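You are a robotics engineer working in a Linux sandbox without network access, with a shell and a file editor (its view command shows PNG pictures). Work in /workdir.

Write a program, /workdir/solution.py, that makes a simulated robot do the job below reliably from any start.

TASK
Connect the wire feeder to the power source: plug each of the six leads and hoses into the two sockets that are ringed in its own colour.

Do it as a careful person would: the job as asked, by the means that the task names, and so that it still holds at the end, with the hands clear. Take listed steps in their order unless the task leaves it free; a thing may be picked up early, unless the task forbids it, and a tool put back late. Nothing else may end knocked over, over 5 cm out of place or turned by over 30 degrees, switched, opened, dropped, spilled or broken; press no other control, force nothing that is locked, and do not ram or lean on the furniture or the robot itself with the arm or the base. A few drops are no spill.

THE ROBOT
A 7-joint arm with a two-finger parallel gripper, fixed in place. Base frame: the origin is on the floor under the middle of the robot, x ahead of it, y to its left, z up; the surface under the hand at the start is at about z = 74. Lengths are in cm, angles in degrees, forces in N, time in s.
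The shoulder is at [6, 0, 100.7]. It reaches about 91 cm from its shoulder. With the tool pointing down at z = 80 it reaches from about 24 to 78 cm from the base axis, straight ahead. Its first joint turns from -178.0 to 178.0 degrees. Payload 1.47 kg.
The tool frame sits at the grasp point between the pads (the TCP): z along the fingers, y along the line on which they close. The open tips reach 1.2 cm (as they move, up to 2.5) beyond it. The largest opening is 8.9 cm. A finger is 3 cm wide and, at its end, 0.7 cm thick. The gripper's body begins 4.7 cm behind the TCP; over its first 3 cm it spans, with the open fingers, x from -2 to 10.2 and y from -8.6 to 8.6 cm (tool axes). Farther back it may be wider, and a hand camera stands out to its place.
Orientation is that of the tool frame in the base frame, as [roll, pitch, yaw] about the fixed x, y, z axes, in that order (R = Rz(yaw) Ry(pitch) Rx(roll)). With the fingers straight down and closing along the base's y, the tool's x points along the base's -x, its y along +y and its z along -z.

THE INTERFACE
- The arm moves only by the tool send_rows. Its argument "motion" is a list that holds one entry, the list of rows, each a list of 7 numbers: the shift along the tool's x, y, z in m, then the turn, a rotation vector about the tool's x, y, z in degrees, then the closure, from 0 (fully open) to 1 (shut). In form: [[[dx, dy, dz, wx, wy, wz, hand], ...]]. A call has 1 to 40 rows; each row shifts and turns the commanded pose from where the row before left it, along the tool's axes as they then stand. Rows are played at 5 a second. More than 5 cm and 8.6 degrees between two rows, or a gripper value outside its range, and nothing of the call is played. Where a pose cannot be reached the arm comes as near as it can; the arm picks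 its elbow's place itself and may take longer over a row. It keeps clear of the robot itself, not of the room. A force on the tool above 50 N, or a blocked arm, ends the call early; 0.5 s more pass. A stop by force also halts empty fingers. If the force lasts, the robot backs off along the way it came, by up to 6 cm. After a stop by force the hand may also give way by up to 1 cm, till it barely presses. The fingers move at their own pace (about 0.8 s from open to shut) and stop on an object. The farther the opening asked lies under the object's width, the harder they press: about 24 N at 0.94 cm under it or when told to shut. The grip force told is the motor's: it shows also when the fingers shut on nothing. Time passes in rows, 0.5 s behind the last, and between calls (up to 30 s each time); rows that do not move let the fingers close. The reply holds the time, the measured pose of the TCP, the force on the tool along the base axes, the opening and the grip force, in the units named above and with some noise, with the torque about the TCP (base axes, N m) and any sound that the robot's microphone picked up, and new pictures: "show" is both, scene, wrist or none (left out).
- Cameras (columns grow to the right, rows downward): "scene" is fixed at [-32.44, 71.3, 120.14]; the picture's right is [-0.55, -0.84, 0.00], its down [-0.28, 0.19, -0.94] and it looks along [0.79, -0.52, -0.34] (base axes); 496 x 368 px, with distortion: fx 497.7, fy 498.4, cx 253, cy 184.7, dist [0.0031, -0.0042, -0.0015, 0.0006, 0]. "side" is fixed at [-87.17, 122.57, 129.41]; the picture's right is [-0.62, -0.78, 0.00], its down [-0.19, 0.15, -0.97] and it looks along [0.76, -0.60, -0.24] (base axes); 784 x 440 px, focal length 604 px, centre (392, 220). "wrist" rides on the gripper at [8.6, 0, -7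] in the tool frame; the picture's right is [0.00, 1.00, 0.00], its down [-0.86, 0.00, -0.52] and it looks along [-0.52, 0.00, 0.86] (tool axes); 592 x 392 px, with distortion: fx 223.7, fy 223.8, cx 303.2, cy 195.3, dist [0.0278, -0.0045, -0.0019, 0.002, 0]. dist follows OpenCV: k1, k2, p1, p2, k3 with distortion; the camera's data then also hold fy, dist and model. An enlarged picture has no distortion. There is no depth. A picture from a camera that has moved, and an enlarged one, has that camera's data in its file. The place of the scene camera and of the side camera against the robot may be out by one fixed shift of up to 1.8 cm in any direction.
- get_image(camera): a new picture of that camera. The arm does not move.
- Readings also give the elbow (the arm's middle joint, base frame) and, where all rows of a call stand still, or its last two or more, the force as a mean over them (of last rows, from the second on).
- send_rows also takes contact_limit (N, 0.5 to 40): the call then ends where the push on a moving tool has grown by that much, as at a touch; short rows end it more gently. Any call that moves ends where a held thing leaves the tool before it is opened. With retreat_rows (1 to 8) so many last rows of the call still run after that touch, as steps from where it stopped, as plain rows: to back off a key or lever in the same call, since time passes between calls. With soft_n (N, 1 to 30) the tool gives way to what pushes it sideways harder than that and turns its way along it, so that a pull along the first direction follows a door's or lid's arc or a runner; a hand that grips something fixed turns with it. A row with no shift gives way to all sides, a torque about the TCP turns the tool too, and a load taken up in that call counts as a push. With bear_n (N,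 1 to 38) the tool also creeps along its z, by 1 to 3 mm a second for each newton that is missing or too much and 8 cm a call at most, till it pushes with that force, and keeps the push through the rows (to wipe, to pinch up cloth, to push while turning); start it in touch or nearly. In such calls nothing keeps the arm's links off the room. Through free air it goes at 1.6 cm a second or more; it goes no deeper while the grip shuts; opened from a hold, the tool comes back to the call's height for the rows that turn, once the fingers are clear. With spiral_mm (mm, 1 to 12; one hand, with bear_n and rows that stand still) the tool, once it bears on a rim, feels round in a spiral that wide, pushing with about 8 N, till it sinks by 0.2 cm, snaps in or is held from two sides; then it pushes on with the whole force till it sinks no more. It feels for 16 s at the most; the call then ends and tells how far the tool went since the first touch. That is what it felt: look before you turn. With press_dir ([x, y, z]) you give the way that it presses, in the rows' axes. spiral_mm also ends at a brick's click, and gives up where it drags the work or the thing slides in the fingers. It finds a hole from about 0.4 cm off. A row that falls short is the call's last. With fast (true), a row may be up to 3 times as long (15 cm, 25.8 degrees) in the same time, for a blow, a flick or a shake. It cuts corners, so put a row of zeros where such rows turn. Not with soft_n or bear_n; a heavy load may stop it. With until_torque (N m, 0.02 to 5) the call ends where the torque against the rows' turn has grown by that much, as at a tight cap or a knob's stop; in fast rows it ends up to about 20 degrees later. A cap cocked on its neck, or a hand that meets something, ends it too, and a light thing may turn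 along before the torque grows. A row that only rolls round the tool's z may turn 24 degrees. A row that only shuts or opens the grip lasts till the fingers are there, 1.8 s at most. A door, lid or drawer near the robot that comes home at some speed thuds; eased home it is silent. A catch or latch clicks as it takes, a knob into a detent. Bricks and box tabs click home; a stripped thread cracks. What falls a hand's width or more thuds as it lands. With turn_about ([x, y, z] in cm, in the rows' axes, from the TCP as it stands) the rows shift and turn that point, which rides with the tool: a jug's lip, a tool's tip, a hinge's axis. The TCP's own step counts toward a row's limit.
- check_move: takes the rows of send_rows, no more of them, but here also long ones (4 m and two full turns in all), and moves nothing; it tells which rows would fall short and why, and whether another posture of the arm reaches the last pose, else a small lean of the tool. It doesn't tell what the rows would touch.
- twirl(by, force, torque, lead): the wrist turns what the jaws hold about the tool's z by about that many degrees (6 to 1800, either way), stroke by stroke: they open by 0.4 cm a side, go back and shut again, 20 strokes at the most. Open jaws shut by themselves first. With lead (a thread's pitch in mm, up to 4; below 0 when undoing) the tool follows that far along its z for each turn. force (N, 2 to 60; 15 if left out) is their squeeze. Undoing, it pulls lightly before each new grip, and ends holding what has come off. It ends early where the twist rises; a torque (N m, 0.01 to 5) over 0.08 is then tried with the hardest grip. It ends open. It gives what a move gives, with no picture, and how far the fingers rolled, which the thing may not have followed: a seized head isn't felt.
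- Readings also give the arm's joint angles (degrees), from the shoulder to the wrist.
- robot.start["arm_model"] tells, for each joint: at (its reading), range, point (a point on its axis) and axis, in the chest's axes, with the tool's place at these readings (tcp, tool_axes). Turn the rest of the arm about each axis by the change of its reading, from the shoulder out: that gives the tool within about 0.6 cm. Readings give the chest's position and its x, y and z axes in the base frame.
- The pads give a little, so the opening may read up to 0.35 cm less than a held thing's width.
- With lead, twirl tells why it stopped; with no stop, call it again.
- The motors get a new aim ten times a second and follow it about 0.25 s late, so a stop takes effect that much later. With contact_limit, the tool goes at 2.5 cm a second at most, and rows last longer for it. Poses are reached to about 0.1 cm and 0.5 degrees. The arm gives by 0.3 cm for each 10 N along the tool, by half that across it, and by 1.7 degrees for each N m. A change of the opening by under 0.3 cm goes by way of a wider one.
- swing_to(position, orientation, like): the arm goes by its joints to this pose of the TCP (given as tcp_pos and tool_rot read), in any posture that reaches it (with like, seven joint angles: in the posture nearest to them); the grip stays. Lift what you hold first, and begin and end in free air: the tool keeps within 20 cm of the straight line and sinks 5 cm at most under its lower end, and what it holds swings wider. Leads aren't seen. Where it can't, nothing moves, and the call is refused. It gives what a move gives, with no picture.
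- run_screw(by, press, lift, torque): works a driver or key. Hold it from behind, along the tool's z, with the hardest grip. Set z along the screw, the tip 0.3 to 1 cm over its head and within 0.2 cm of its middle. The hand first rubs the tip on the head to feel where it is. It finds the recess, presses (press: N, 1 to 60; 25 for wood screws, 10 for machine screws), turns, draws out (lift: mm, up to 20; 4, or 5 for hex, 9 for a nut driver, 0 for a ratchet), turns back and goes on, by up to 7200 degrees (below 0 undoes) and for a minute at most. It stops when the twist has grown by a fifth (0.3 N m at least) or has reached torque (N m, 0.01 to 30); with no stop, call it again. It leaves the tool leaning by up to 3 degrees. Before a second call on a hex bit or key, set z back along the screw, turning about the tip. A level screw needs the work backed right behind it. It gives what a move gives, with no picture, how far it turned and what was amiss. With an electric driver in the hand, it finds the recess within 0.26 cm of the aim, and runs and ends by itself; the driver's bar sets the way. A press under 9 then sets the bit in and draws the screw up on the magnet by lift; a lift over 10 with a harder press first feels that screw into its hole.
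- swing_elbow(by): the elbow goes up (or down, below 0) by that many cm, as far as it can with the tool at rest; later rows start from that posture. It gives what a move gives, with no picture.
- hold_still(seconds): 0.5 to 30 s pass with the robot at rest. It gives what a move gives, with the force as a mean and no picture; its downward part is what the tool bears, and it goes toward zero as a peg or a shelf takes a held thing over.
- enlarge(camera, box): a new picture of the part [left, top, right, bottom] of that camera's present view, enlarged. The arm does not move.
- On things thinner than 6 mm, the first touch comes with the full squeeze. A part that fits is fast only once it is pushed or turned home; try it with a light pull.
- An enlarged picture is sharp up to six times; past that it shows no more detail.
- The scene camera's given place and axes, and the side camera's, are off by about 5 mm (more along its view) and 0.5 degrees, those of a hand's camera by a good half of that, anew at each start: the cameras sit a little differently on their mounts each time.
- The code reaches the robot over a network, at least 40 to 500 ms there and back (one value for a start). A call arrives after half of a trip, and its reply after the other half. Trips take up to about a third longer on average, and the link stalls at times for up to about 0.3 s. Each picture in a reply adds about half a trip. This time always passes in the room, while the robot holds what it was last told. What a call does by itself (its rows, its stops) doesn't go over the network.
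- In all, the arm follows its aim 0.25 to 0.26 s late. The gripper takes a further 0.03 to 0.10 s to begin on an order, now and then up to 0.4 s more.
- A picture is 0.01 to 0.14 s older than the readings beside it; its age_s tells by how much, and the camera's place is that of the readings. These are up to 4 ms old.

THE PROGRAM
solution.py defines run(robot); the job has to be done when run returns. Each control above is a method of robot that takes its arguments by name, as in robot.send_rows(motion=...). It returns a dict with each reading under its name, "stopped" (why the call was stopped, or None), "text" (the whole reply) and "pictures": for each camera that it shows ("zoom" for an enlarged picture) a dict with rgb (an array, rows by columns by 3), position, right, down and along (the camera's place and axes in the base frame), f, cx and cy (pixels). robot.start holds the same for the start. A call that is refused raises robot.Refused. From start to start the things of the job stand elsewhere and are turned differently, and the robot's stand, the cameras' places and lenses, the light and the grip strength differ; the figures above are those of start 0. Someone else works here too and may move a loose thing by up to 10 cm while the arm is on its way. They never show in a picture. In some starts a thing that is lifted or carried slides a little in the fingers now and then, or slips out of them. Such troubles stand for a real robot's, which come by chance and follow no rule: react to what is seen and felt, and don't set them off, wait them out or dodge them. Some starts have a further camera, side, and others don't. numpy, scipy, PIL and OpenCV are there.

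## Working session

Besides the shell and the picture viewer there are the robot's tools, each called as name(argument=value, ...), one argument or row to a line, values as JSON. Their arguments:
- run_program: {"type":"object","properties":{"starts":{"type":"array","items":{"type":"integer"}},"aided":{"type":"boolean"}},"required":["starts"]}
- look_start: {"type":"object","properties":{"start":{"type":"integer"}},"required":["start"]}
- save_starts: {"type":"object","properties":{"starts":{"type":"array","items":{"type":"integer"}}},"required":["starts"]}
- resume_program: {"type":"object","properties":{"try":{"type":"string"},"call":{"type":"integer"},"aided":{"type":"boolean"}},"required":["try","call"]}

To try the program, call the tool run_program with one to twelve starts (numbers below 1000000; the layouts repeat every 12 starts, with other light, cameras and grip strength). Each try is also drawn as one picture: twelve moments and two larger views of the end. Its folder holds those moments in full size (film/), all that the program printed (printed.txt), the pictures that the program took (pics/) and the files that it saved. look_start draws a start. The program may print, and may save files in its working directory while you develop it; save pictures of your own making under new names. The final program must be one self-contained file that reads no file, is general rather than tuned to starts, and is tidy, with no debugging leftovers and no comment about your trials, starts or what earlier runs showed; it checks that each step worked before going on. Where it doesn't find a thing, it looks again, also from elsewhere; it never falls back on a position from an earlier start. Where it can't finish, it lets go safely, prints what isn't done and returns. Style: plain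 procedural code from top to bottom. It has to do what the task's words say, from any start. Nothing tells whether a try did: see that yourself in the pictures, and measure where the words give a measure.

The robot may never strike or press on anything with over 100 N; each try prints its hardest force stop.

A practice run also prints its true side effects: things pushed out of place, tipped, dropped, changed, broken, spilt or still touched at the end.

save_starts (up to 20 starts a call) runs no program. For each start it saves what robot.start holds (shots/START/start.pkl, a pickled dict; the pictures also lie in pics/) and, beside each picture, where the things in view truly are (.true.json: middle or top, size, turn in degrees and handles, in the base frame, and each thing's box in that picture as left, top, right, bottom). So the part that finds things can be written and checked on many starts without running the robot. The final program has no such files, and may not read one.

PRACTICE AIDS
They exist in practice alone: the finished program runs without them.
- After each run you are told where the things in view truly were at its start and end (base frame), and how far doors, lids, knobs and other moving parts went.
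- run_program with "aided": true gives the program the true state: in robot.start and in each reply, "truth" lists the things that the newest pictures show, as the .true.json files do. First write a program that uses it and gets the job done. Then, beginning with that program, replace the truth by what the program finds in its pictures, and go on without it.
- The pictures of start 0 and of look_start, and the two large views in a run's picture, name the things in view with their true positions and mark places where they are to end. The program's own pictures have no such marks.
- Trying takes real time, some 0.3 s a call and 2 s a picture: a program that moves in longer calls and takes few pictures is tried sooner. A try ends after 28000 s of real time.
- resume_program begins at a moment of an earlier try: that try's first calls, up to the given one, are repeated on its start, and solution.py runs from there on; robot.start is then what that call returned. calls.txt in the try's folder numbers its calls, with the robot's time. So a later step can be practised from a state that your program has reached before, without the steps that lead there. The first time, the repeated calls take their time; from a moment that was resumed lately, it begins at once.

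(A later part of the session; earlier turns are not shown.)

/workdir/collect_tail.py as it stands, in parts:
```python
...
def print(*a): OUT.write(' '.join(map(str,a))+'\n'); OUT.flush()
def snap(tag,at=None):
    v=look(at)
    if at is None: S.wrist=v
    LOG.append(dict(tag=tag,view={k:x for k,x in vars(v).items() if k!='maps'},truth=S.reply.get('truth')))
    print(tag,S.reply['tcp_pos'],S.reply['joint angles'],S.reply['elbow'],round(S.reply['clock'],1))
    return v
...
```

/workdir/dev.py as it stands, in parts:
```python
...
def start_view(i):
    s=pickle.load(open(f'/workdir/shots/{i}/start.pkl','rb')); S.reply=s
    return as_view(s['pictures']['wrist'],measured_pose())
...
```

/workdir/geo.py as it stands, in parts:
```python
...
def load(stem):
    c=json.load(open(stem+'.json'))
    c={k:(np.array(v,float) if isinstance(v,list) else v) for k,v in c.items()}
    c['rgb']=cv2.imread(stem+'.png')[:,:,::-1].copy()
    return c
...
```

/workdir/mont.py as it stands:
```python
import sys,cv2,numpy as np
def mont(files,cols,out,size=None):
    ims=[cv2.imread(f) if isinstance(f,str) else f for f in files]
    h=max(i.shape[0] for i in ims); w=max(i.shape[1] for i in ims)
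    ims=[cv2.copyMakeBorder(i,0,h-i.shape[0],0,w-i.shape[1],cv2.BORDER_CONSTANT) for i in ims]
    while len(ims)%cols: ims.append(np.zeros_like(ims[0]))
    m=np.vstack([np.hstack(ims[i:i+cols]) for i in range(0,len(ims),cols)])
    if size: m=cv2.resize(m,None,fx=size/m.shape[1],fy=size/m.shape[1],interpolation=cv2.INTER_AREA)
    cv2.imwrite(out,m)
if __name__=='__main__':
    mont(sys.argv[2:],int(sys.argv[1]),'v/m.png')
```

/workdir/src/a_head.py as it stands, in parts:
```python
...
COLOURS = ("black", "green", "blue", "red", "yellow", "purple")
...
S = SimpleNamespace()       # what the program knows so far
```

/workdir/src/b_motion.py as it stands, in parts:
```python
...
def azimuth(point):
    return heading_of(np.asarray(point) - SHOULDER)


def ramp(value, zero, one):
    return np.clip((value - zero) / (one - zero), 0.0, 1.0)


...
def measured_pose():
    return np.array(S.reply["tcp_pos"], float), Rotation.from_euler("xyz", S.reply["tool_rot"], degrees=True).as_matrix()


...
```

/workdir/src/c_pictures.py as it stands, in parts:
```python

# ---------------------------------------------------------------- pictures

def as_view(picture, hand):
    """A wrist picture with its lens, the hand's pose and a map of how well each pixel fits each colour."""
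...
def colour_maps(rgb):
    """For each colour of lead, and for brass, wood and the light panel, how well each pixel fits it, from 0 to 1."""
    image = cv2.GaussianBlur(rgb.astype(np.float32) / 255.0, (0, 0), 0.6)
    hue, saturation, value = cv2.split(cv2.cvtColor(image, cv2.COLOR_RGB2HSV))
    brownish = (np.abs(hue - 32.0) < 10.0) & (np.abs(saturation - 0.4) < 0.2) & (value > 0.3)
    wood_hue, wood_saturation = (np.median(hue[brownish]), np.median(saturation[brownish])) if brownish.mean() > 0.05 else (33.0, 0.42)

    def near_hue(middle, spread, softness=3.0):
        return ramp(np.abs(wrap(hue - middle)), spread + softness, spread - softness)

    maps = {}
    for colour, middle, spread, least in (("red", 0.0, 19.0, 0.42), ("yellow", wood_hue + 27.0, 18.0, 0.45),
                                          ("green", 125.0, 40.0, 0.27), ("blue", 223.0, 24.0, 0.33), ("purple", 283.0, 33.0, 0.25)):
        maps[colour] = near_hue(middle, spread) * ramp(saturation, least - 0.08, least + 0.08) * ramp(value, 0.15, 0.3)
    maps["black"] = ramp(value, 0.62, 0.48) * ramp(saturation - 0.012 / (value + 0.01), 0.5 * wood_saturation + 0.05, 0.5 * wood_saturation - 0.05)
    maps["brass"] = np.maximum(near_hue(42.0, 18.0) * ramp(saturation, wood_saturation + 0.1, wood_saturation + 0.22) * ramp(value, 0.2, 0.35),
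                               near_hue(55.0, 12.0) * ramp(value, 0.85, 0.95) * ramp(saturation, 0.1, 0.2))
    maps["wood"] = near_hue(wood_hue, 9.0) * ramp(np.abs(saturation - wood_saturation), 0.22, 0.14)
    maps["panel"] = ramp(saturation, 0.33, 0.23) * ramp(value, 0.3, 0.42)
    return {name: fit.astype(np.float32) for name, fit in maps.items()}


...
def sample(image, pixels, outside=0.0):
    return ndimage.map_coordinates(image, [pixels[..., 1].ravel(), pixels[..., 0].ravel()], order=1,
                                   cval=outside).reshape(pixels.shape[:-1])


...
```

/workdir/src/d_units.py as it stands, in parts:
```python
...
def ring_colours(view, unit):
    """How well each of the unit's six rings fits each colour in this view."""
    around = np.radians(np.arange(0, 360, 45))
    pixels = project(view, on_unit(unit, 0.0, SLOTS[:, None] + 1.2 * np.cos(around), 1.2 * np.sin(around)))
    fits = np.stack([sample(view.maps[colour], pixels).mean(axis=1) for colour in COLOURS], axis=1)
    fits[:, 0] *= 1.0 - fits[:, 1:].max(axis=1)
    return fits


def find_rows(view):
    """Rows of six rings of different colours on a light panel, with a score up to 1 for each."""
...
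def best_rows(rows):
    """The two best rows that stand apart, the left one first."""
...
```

View /workdir/v/m.png

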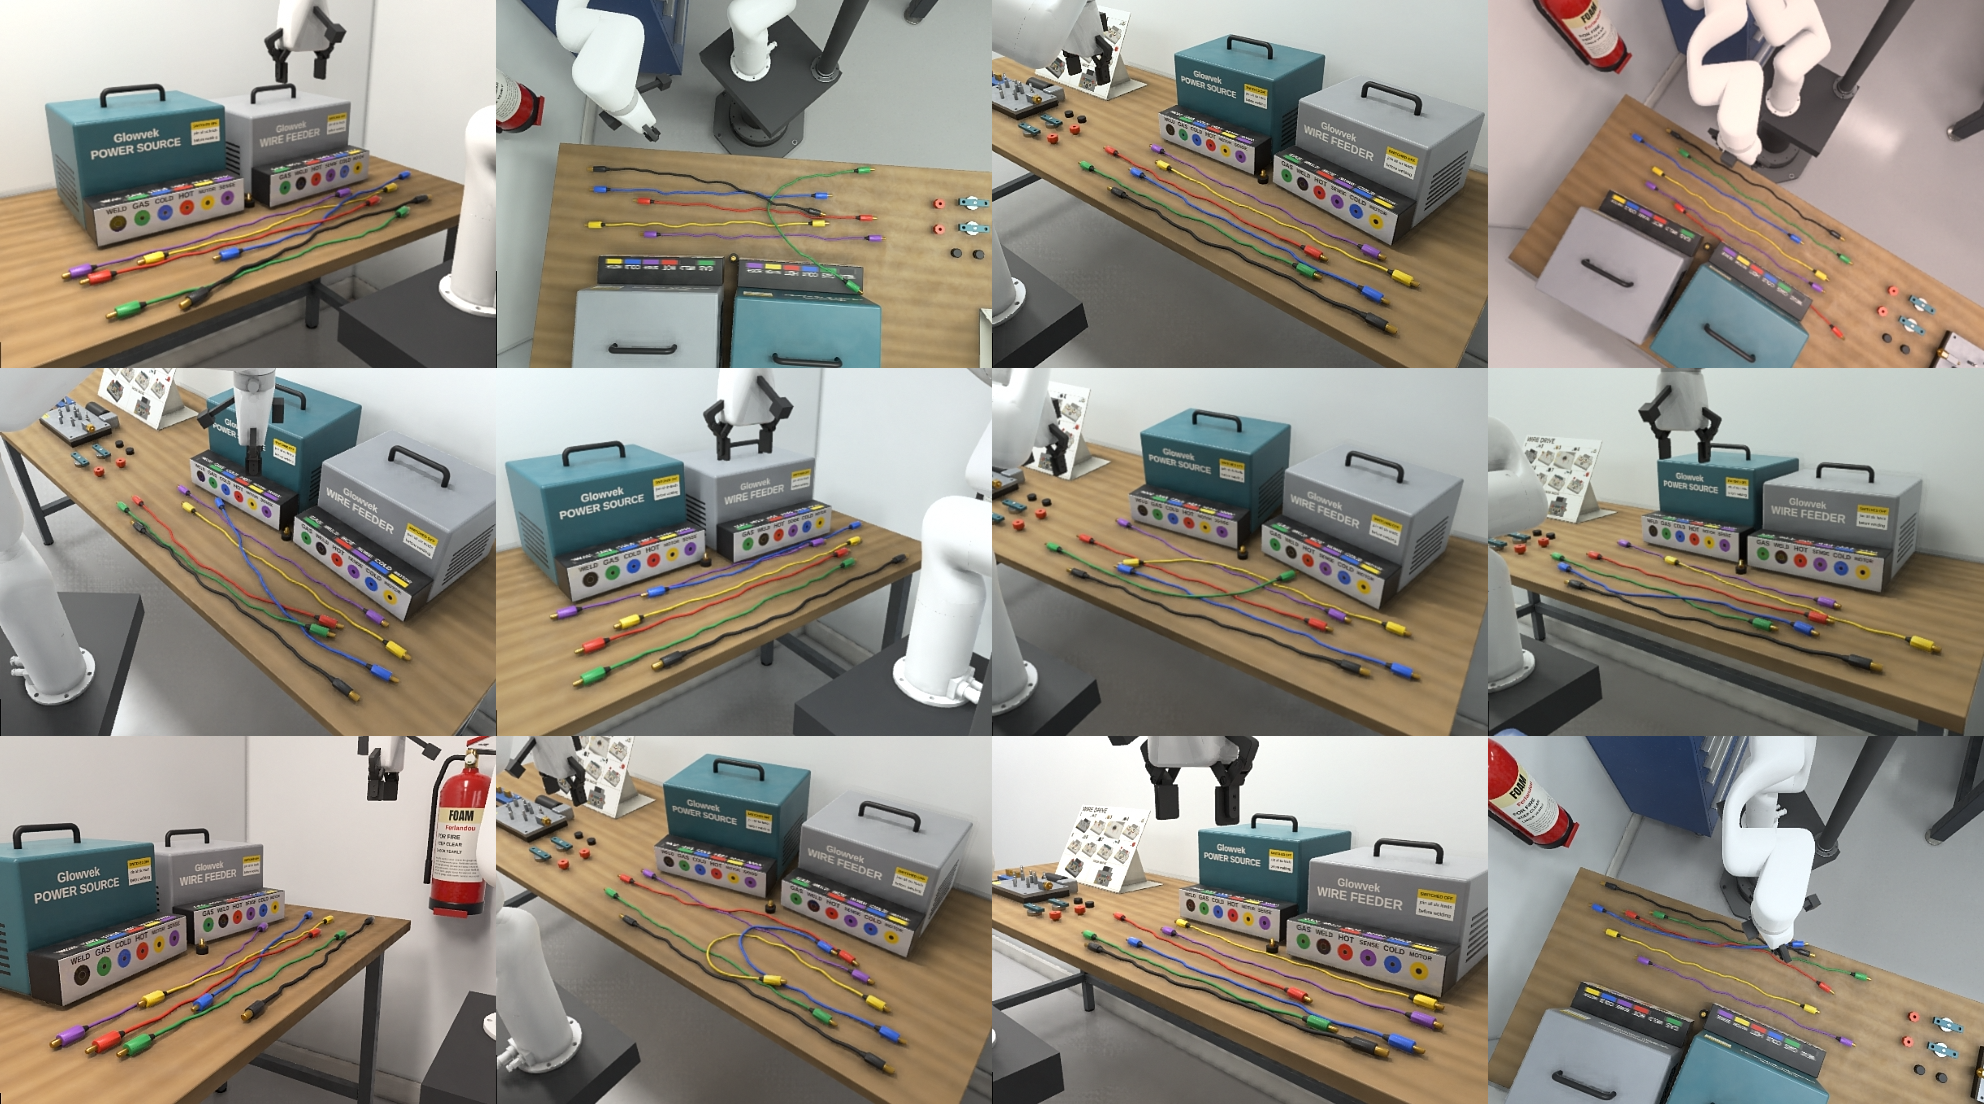

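View /workdir/v/m2.png

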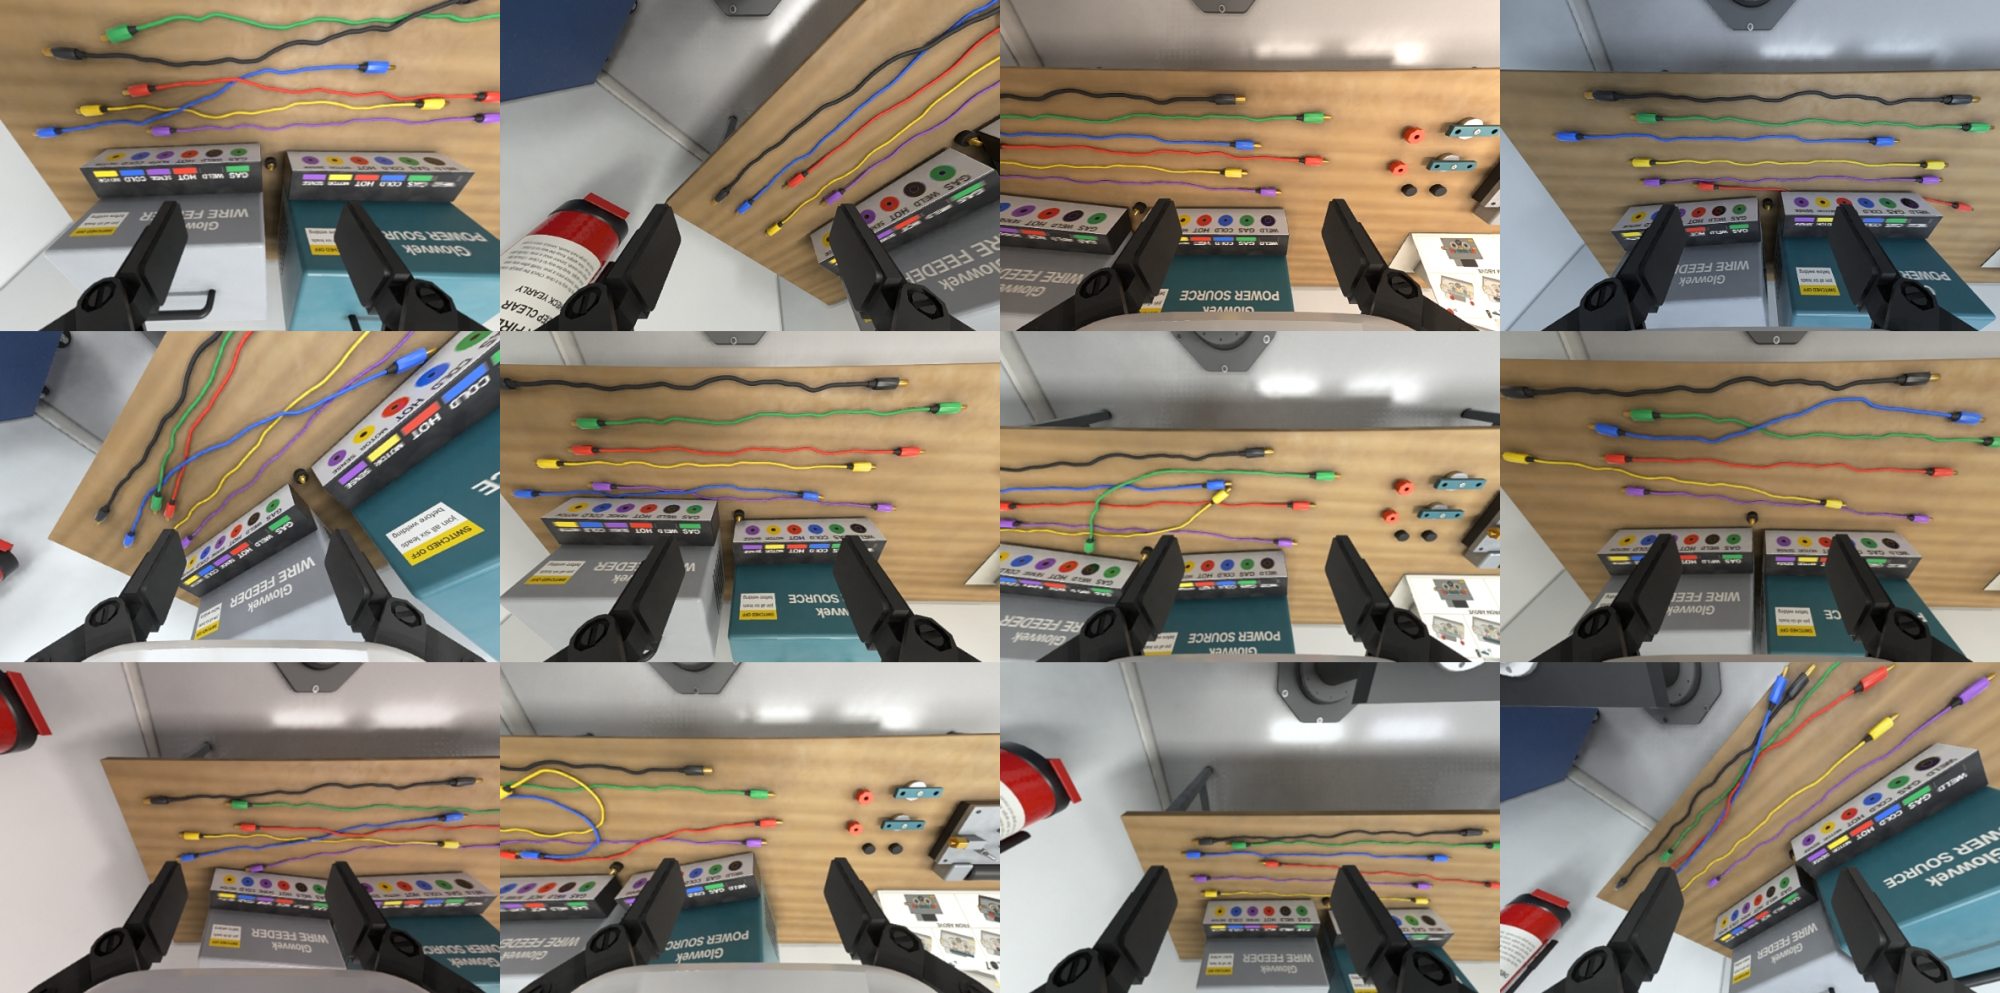

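```bash
cd /workdir && python3 - <<'E'
import re
s=open('src/c_pictures.py').read()
s=s.replace('''    maps["brass"] =''','''    maps["dark"] = ramp(value, 0.48, 0.33)
    maps["brass"] =''')
open('src/c_pictures.py','w').write(s)
s=open('src/d_units.py').read()
s=s.replace('''    fits = np.stack([sample(view.maps[colour], pixels).mean(axis=1) for colour in COLOURS], axis=1)''','''    fits = np.stack([sample(view.maps[name], pixels).mean(axis=1) for name in ("dark",) + COLOURS[1:]], axis=1)''')
open('src/d_units.py','w').write(s)
E
cat > t4.py <<'E'
from dev import *
import os
for i in sorted(map(int,os.listdir('shots'))):
    s=pickle.load(open(f'shots/{i}/start.pkl','rb')); S.reply=s
    out=[]
    for cam,p in s['pictures'].items():
        v=as_view(p,measured_pose()); out.append((cam,[(np.round(r.middle[:2]).astype(int).tolist(),round(r.heading),round(float(r.score),2)) for r in best_rows(find_rows(v))]))
    print(i,np.round(s['tcp_pos']).astype(int),np.round(s['joint angles']).astype(int),round(azimuth(s['tcp_pos'])),*[f'{c[:2]}{r}'.replace(' ','') for c,r in out])
print(list(s.keys()))
E
python3 t4.py
```

```text
0 [ 46   7 106] [  91  -40  -59  114  -34   89 -140] 10 sc[([59,31],0,0.91),([59,-10],4,0.82)] wr[([57,31],-1,0.87),([55,-9],3,0.9)] si[([58,29],0,0.91),([57,-11],2,0.87)]
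1 [ 43   4 102] [  82  -46  -57  126  -38   85 -140] 6 sc[] wr[([64,30],48,0.63)] si[([37,54],45,0.86),([66,28],48,0.77)]
2 [ 44  14 103] [  95  -33  -60  119  -28   80 -135] 20 sc[([71,6],-1,0.95),([68,-34],-10,0.99)] wr[([70,9],0,0.74),([68,-30],-9,0.71)] si[([71,2],-1,0.95),([69,-39],-10,0.87)]
3 [ 39   2 106] [  73  -50  -46  127  -33   92 -142] 3 sc[] wr[([61,25],0,0.91),([65,-15],5,0.73)] si[([62,23],0,0.99),([66,-17],5,0.86)]
4 [ 42  33 102] [  42    2    2  106    0   72 -137] 43 sc[([35,57],49,0.95),([62,29],41,0.98)] wr[([38,52],49,0.79),([62,27],41,0.94)] si[([53,45],44,0.71)]
5 [ 44  10 107] [  89  -37  -55  115  -30   88 -139] 14 sc[([68,20],0,0.96),([61,-18],-2,0.97)] wr[([66,21],1,0.99),([60,-17],-1,0.96)] si[([67,20],1,0.8)]
6 [ 35  14 104] [  66  -37  -30  134  -18   80 -136] 26 sc[([67,8],5,0.9),([67,-32],-13,0.97)] wr[([65,9],3,0.72),([65,-35],-12,0.86)] si[([69,1],4,0.78),([68,-39],-15,0.93)]
7 [ 45  -9 105] [-98 -44  60 116  37  90 134] -13 sc[([76,15],-1,0.67),([74,-25],0,0.71)] wr[([70,10],-1,0.76),([69,-27],1,0.76)] si[([70,7],-1,0.99),([70,-31],1,0.84)]
8 [ 39 -28 108] [-33  -8  -7 107  -1  81 140] -40 sc[([73,12],4,0.89),([73,-27],-9,0.92)] wr[([71,14],4,0.88),([71,-23],-9,0.94)] si[]
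9 [ 39  27 105] [  41  -11   -1  114    0   77 -140] 40 sc[([64,10],13,0.93),([68,-28],2,0.96)] wr[([64,10],14,0.61),([68,-23],2,0.71)] si[([64,9],13,0.92),([68,-29],1,0.96)]
10 [ 26 -33 109] [-59 -18   0 116   0  83 121] -59 sc[([75,9],2,0.95),([71,-31],0,0.95)] wr[([70,-32],1,0.97)] si[]
11 [ 25  39 108] [  63   -8    1  107    0   81 -116] 64 sc[] wr[([34,61],42,0.99),([65,38],45,0.98)] si[([35,60],42,1.0),([67,37],46,0.96)]
12 [ 41  22 103] [  54  -14  -20  121   -5   73 -144] 32 sc[([58,30],-2,0.99),([56,-9],2,0.85)] wr[([57,31],0,1.0),([56,-10],3,0.91)] si[([59,29],0,0.93),([58,-12],3,0.81)]
13 [  5  43 102] [ 91 -10   0 118   0  71 -89] 91 sc[([37,57],45,0.87),([64,30],48,1.0)] wr[([36,55],45,0.69),([64,29],48,0.78)] si[([38,56],45,0.97),([67,29],47,0.82)]
14 [ 43 -25 102] [-37  -6   2 114   0  72 145] -35 sc[([71,3],-1,0.9),([68,-36],-10,0.85)] wr[([67,-35],-9,0.71)] si[([73,6],0,0.85),([70,-34],-9,0.97)]
15 [ 36  13 105] [  63  -36  -29  130  -17   82 -139] 24 sc[([66,21],-1,0.86),([70,-21],5,0.86)] wr[([60,25],-1,0.77),([63,-15],5,0.66)] si[([63,23],-1,0.98),([67,-17],5,0.92)]
16 [  4  47 105] [ 92  -2   0 105   0  77 -88] 92 sc[([35,57],49,0.92),([62,29],41,0.97)] wr[([35,55],49,0.92),([62,27],41,0.7)] si[([37,55],49,0.93),([65,27],40,0.99)]
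17 [ 42  24 104] [  38   -9   -3  115   -1   75 -145] 35 sc[([66,23],2,0.83),([60,-15],-1,0.9)] wr[([66,21],1,0.9),([60,-17],-1,0.86)] si[([67,20],2,0.98),([61,-17],-2,0.97)]
18 [ 31 -28 103] [-49 -20   1 126   0  74 132] -48 sc[([64,-32],-12,0.83)] wr[([66,-30],-13,0.82)] si[([68,-1],2,0.85),([67,-41],-13,0.92)]
19 [ 43  31 106] [  38    1    2  100    0   78 -140] 40 sc[([69,12],0,0.92),([69,-25],2,0.97)] wr[([69,10],-1,0.71),([68,-22],1,0.56)] si[([70,9],-1,0.96),([70,-28],1,0.7)]
20 [ 39  -1 105] [  54  -41  -39  129  -24   85 -156] -1 sc[([72,13],4,0.99),([72,-24],-8,1.0)] wr[([72,4],4,0.64)] si[([72,14],4,0.65),([72,-24],-8,0.76)]
21 [ 45  -3 101] [  78  -48  -60  124  -40   86 -149] -4 sc[([69,13],14,0.91),([73,-27],2,0.93)] wr[([64,9],14,0.95),([69,-29],2,0.7)] si[([65,9],13,0.93),([70,-29],1,0.87)]
22 [ 35 -35 103] [-50  -4   0 111   0  72 130] -50 sc[([78,14],2,0.84),([73,-28],0,0.88)] wr[([73,12],0,0.68),([69,-32],1,0.97)] si[([76,3],0,0.76)]
23 [44 22 99] [  40   -7  -10  121   -1   66 -149] 30 sc[] wr[([64,38],44,0.72)] si[([35,60],41,0.88)]
25 [ 32  38 100] [  55   -3    0  115    0   68 -125] 55 sc[([36,55],45,0.7),([64,29],48,0.96)] wr[([36,56],45,0.88),([63,29],48,0.87)] si[([38,54],45,0.84),([66,28],48,0.85)]
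27 [ 43 -24 107] [-35  -8   2 109   0  79 147] -33 sc[([62,24],-1,1.0),([66,-17],5,0.92)] wr[([61,20],0,0.63),([64,-15],5,0.96)] si[([62,24],-1,0.98),([65,-16],5,0.84)]
30 [ 41 -21 102] [-40 -13   8 121   2  72 147] -31 sc[([66,3],3,0.93),([66,-38],-12,0.89)] wr[([65,5],4,0.67),([65,-35],-13,0.73)] si[([67,5],4,0.96),([67,-35],-12,0.96)]
33 [ 39  31 101] [  43   -5    0  116    0   70 -137] 43 sc[([63,10],12,0.94),([68,-28],2,0.89)] wr[] si[]
37 [ 13  45 100] [ 78  -4   3 116   0  67 -99] 81 sc[([36,56],45,0.89),([65,30],48,0.96)] wr[([36,55],46,0.72)] si[([38,55],46,0.85),([67,29],48,0.88)]
39 [ 45  28 101] [  31    1    4  108    0   71 -144] 36 sc[] wr[([61,25],0,1.0),([64,-10],6,0.75)] si[([64,23],-1,0.98),([67,-18],4,0.85)]
42 [ 44 -15 106] [-46 -15  21 117   6  78 154] -21 sc[([71,10],5,0.96),([71,-31],-12,0.88)] wr[([66,4],4,0.98),([65,-35],-13,0.99)] si[([67,3],4,0.99),([67,-37],-12,0.97)]
45 [ 37  12 107] [  68  -36  -34  126  -19   85 -140] 20 sc[([64,13],14,0.97),([68,-26],2,0.92)] wr[([64,10],13,0.96),([68,-28],2,0.77)] si[([64,8],13,0.8),([69,-32],1,0.8)]
['stopped', 'text', 'clock', 'tcp_pos', 'tool_rot', 'wrist_force', 'torque', 'width', 'finger_force', 'joint angles', 'elbow', 'chest position', 'chest axes', 'pictures', 'arm_model']
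```

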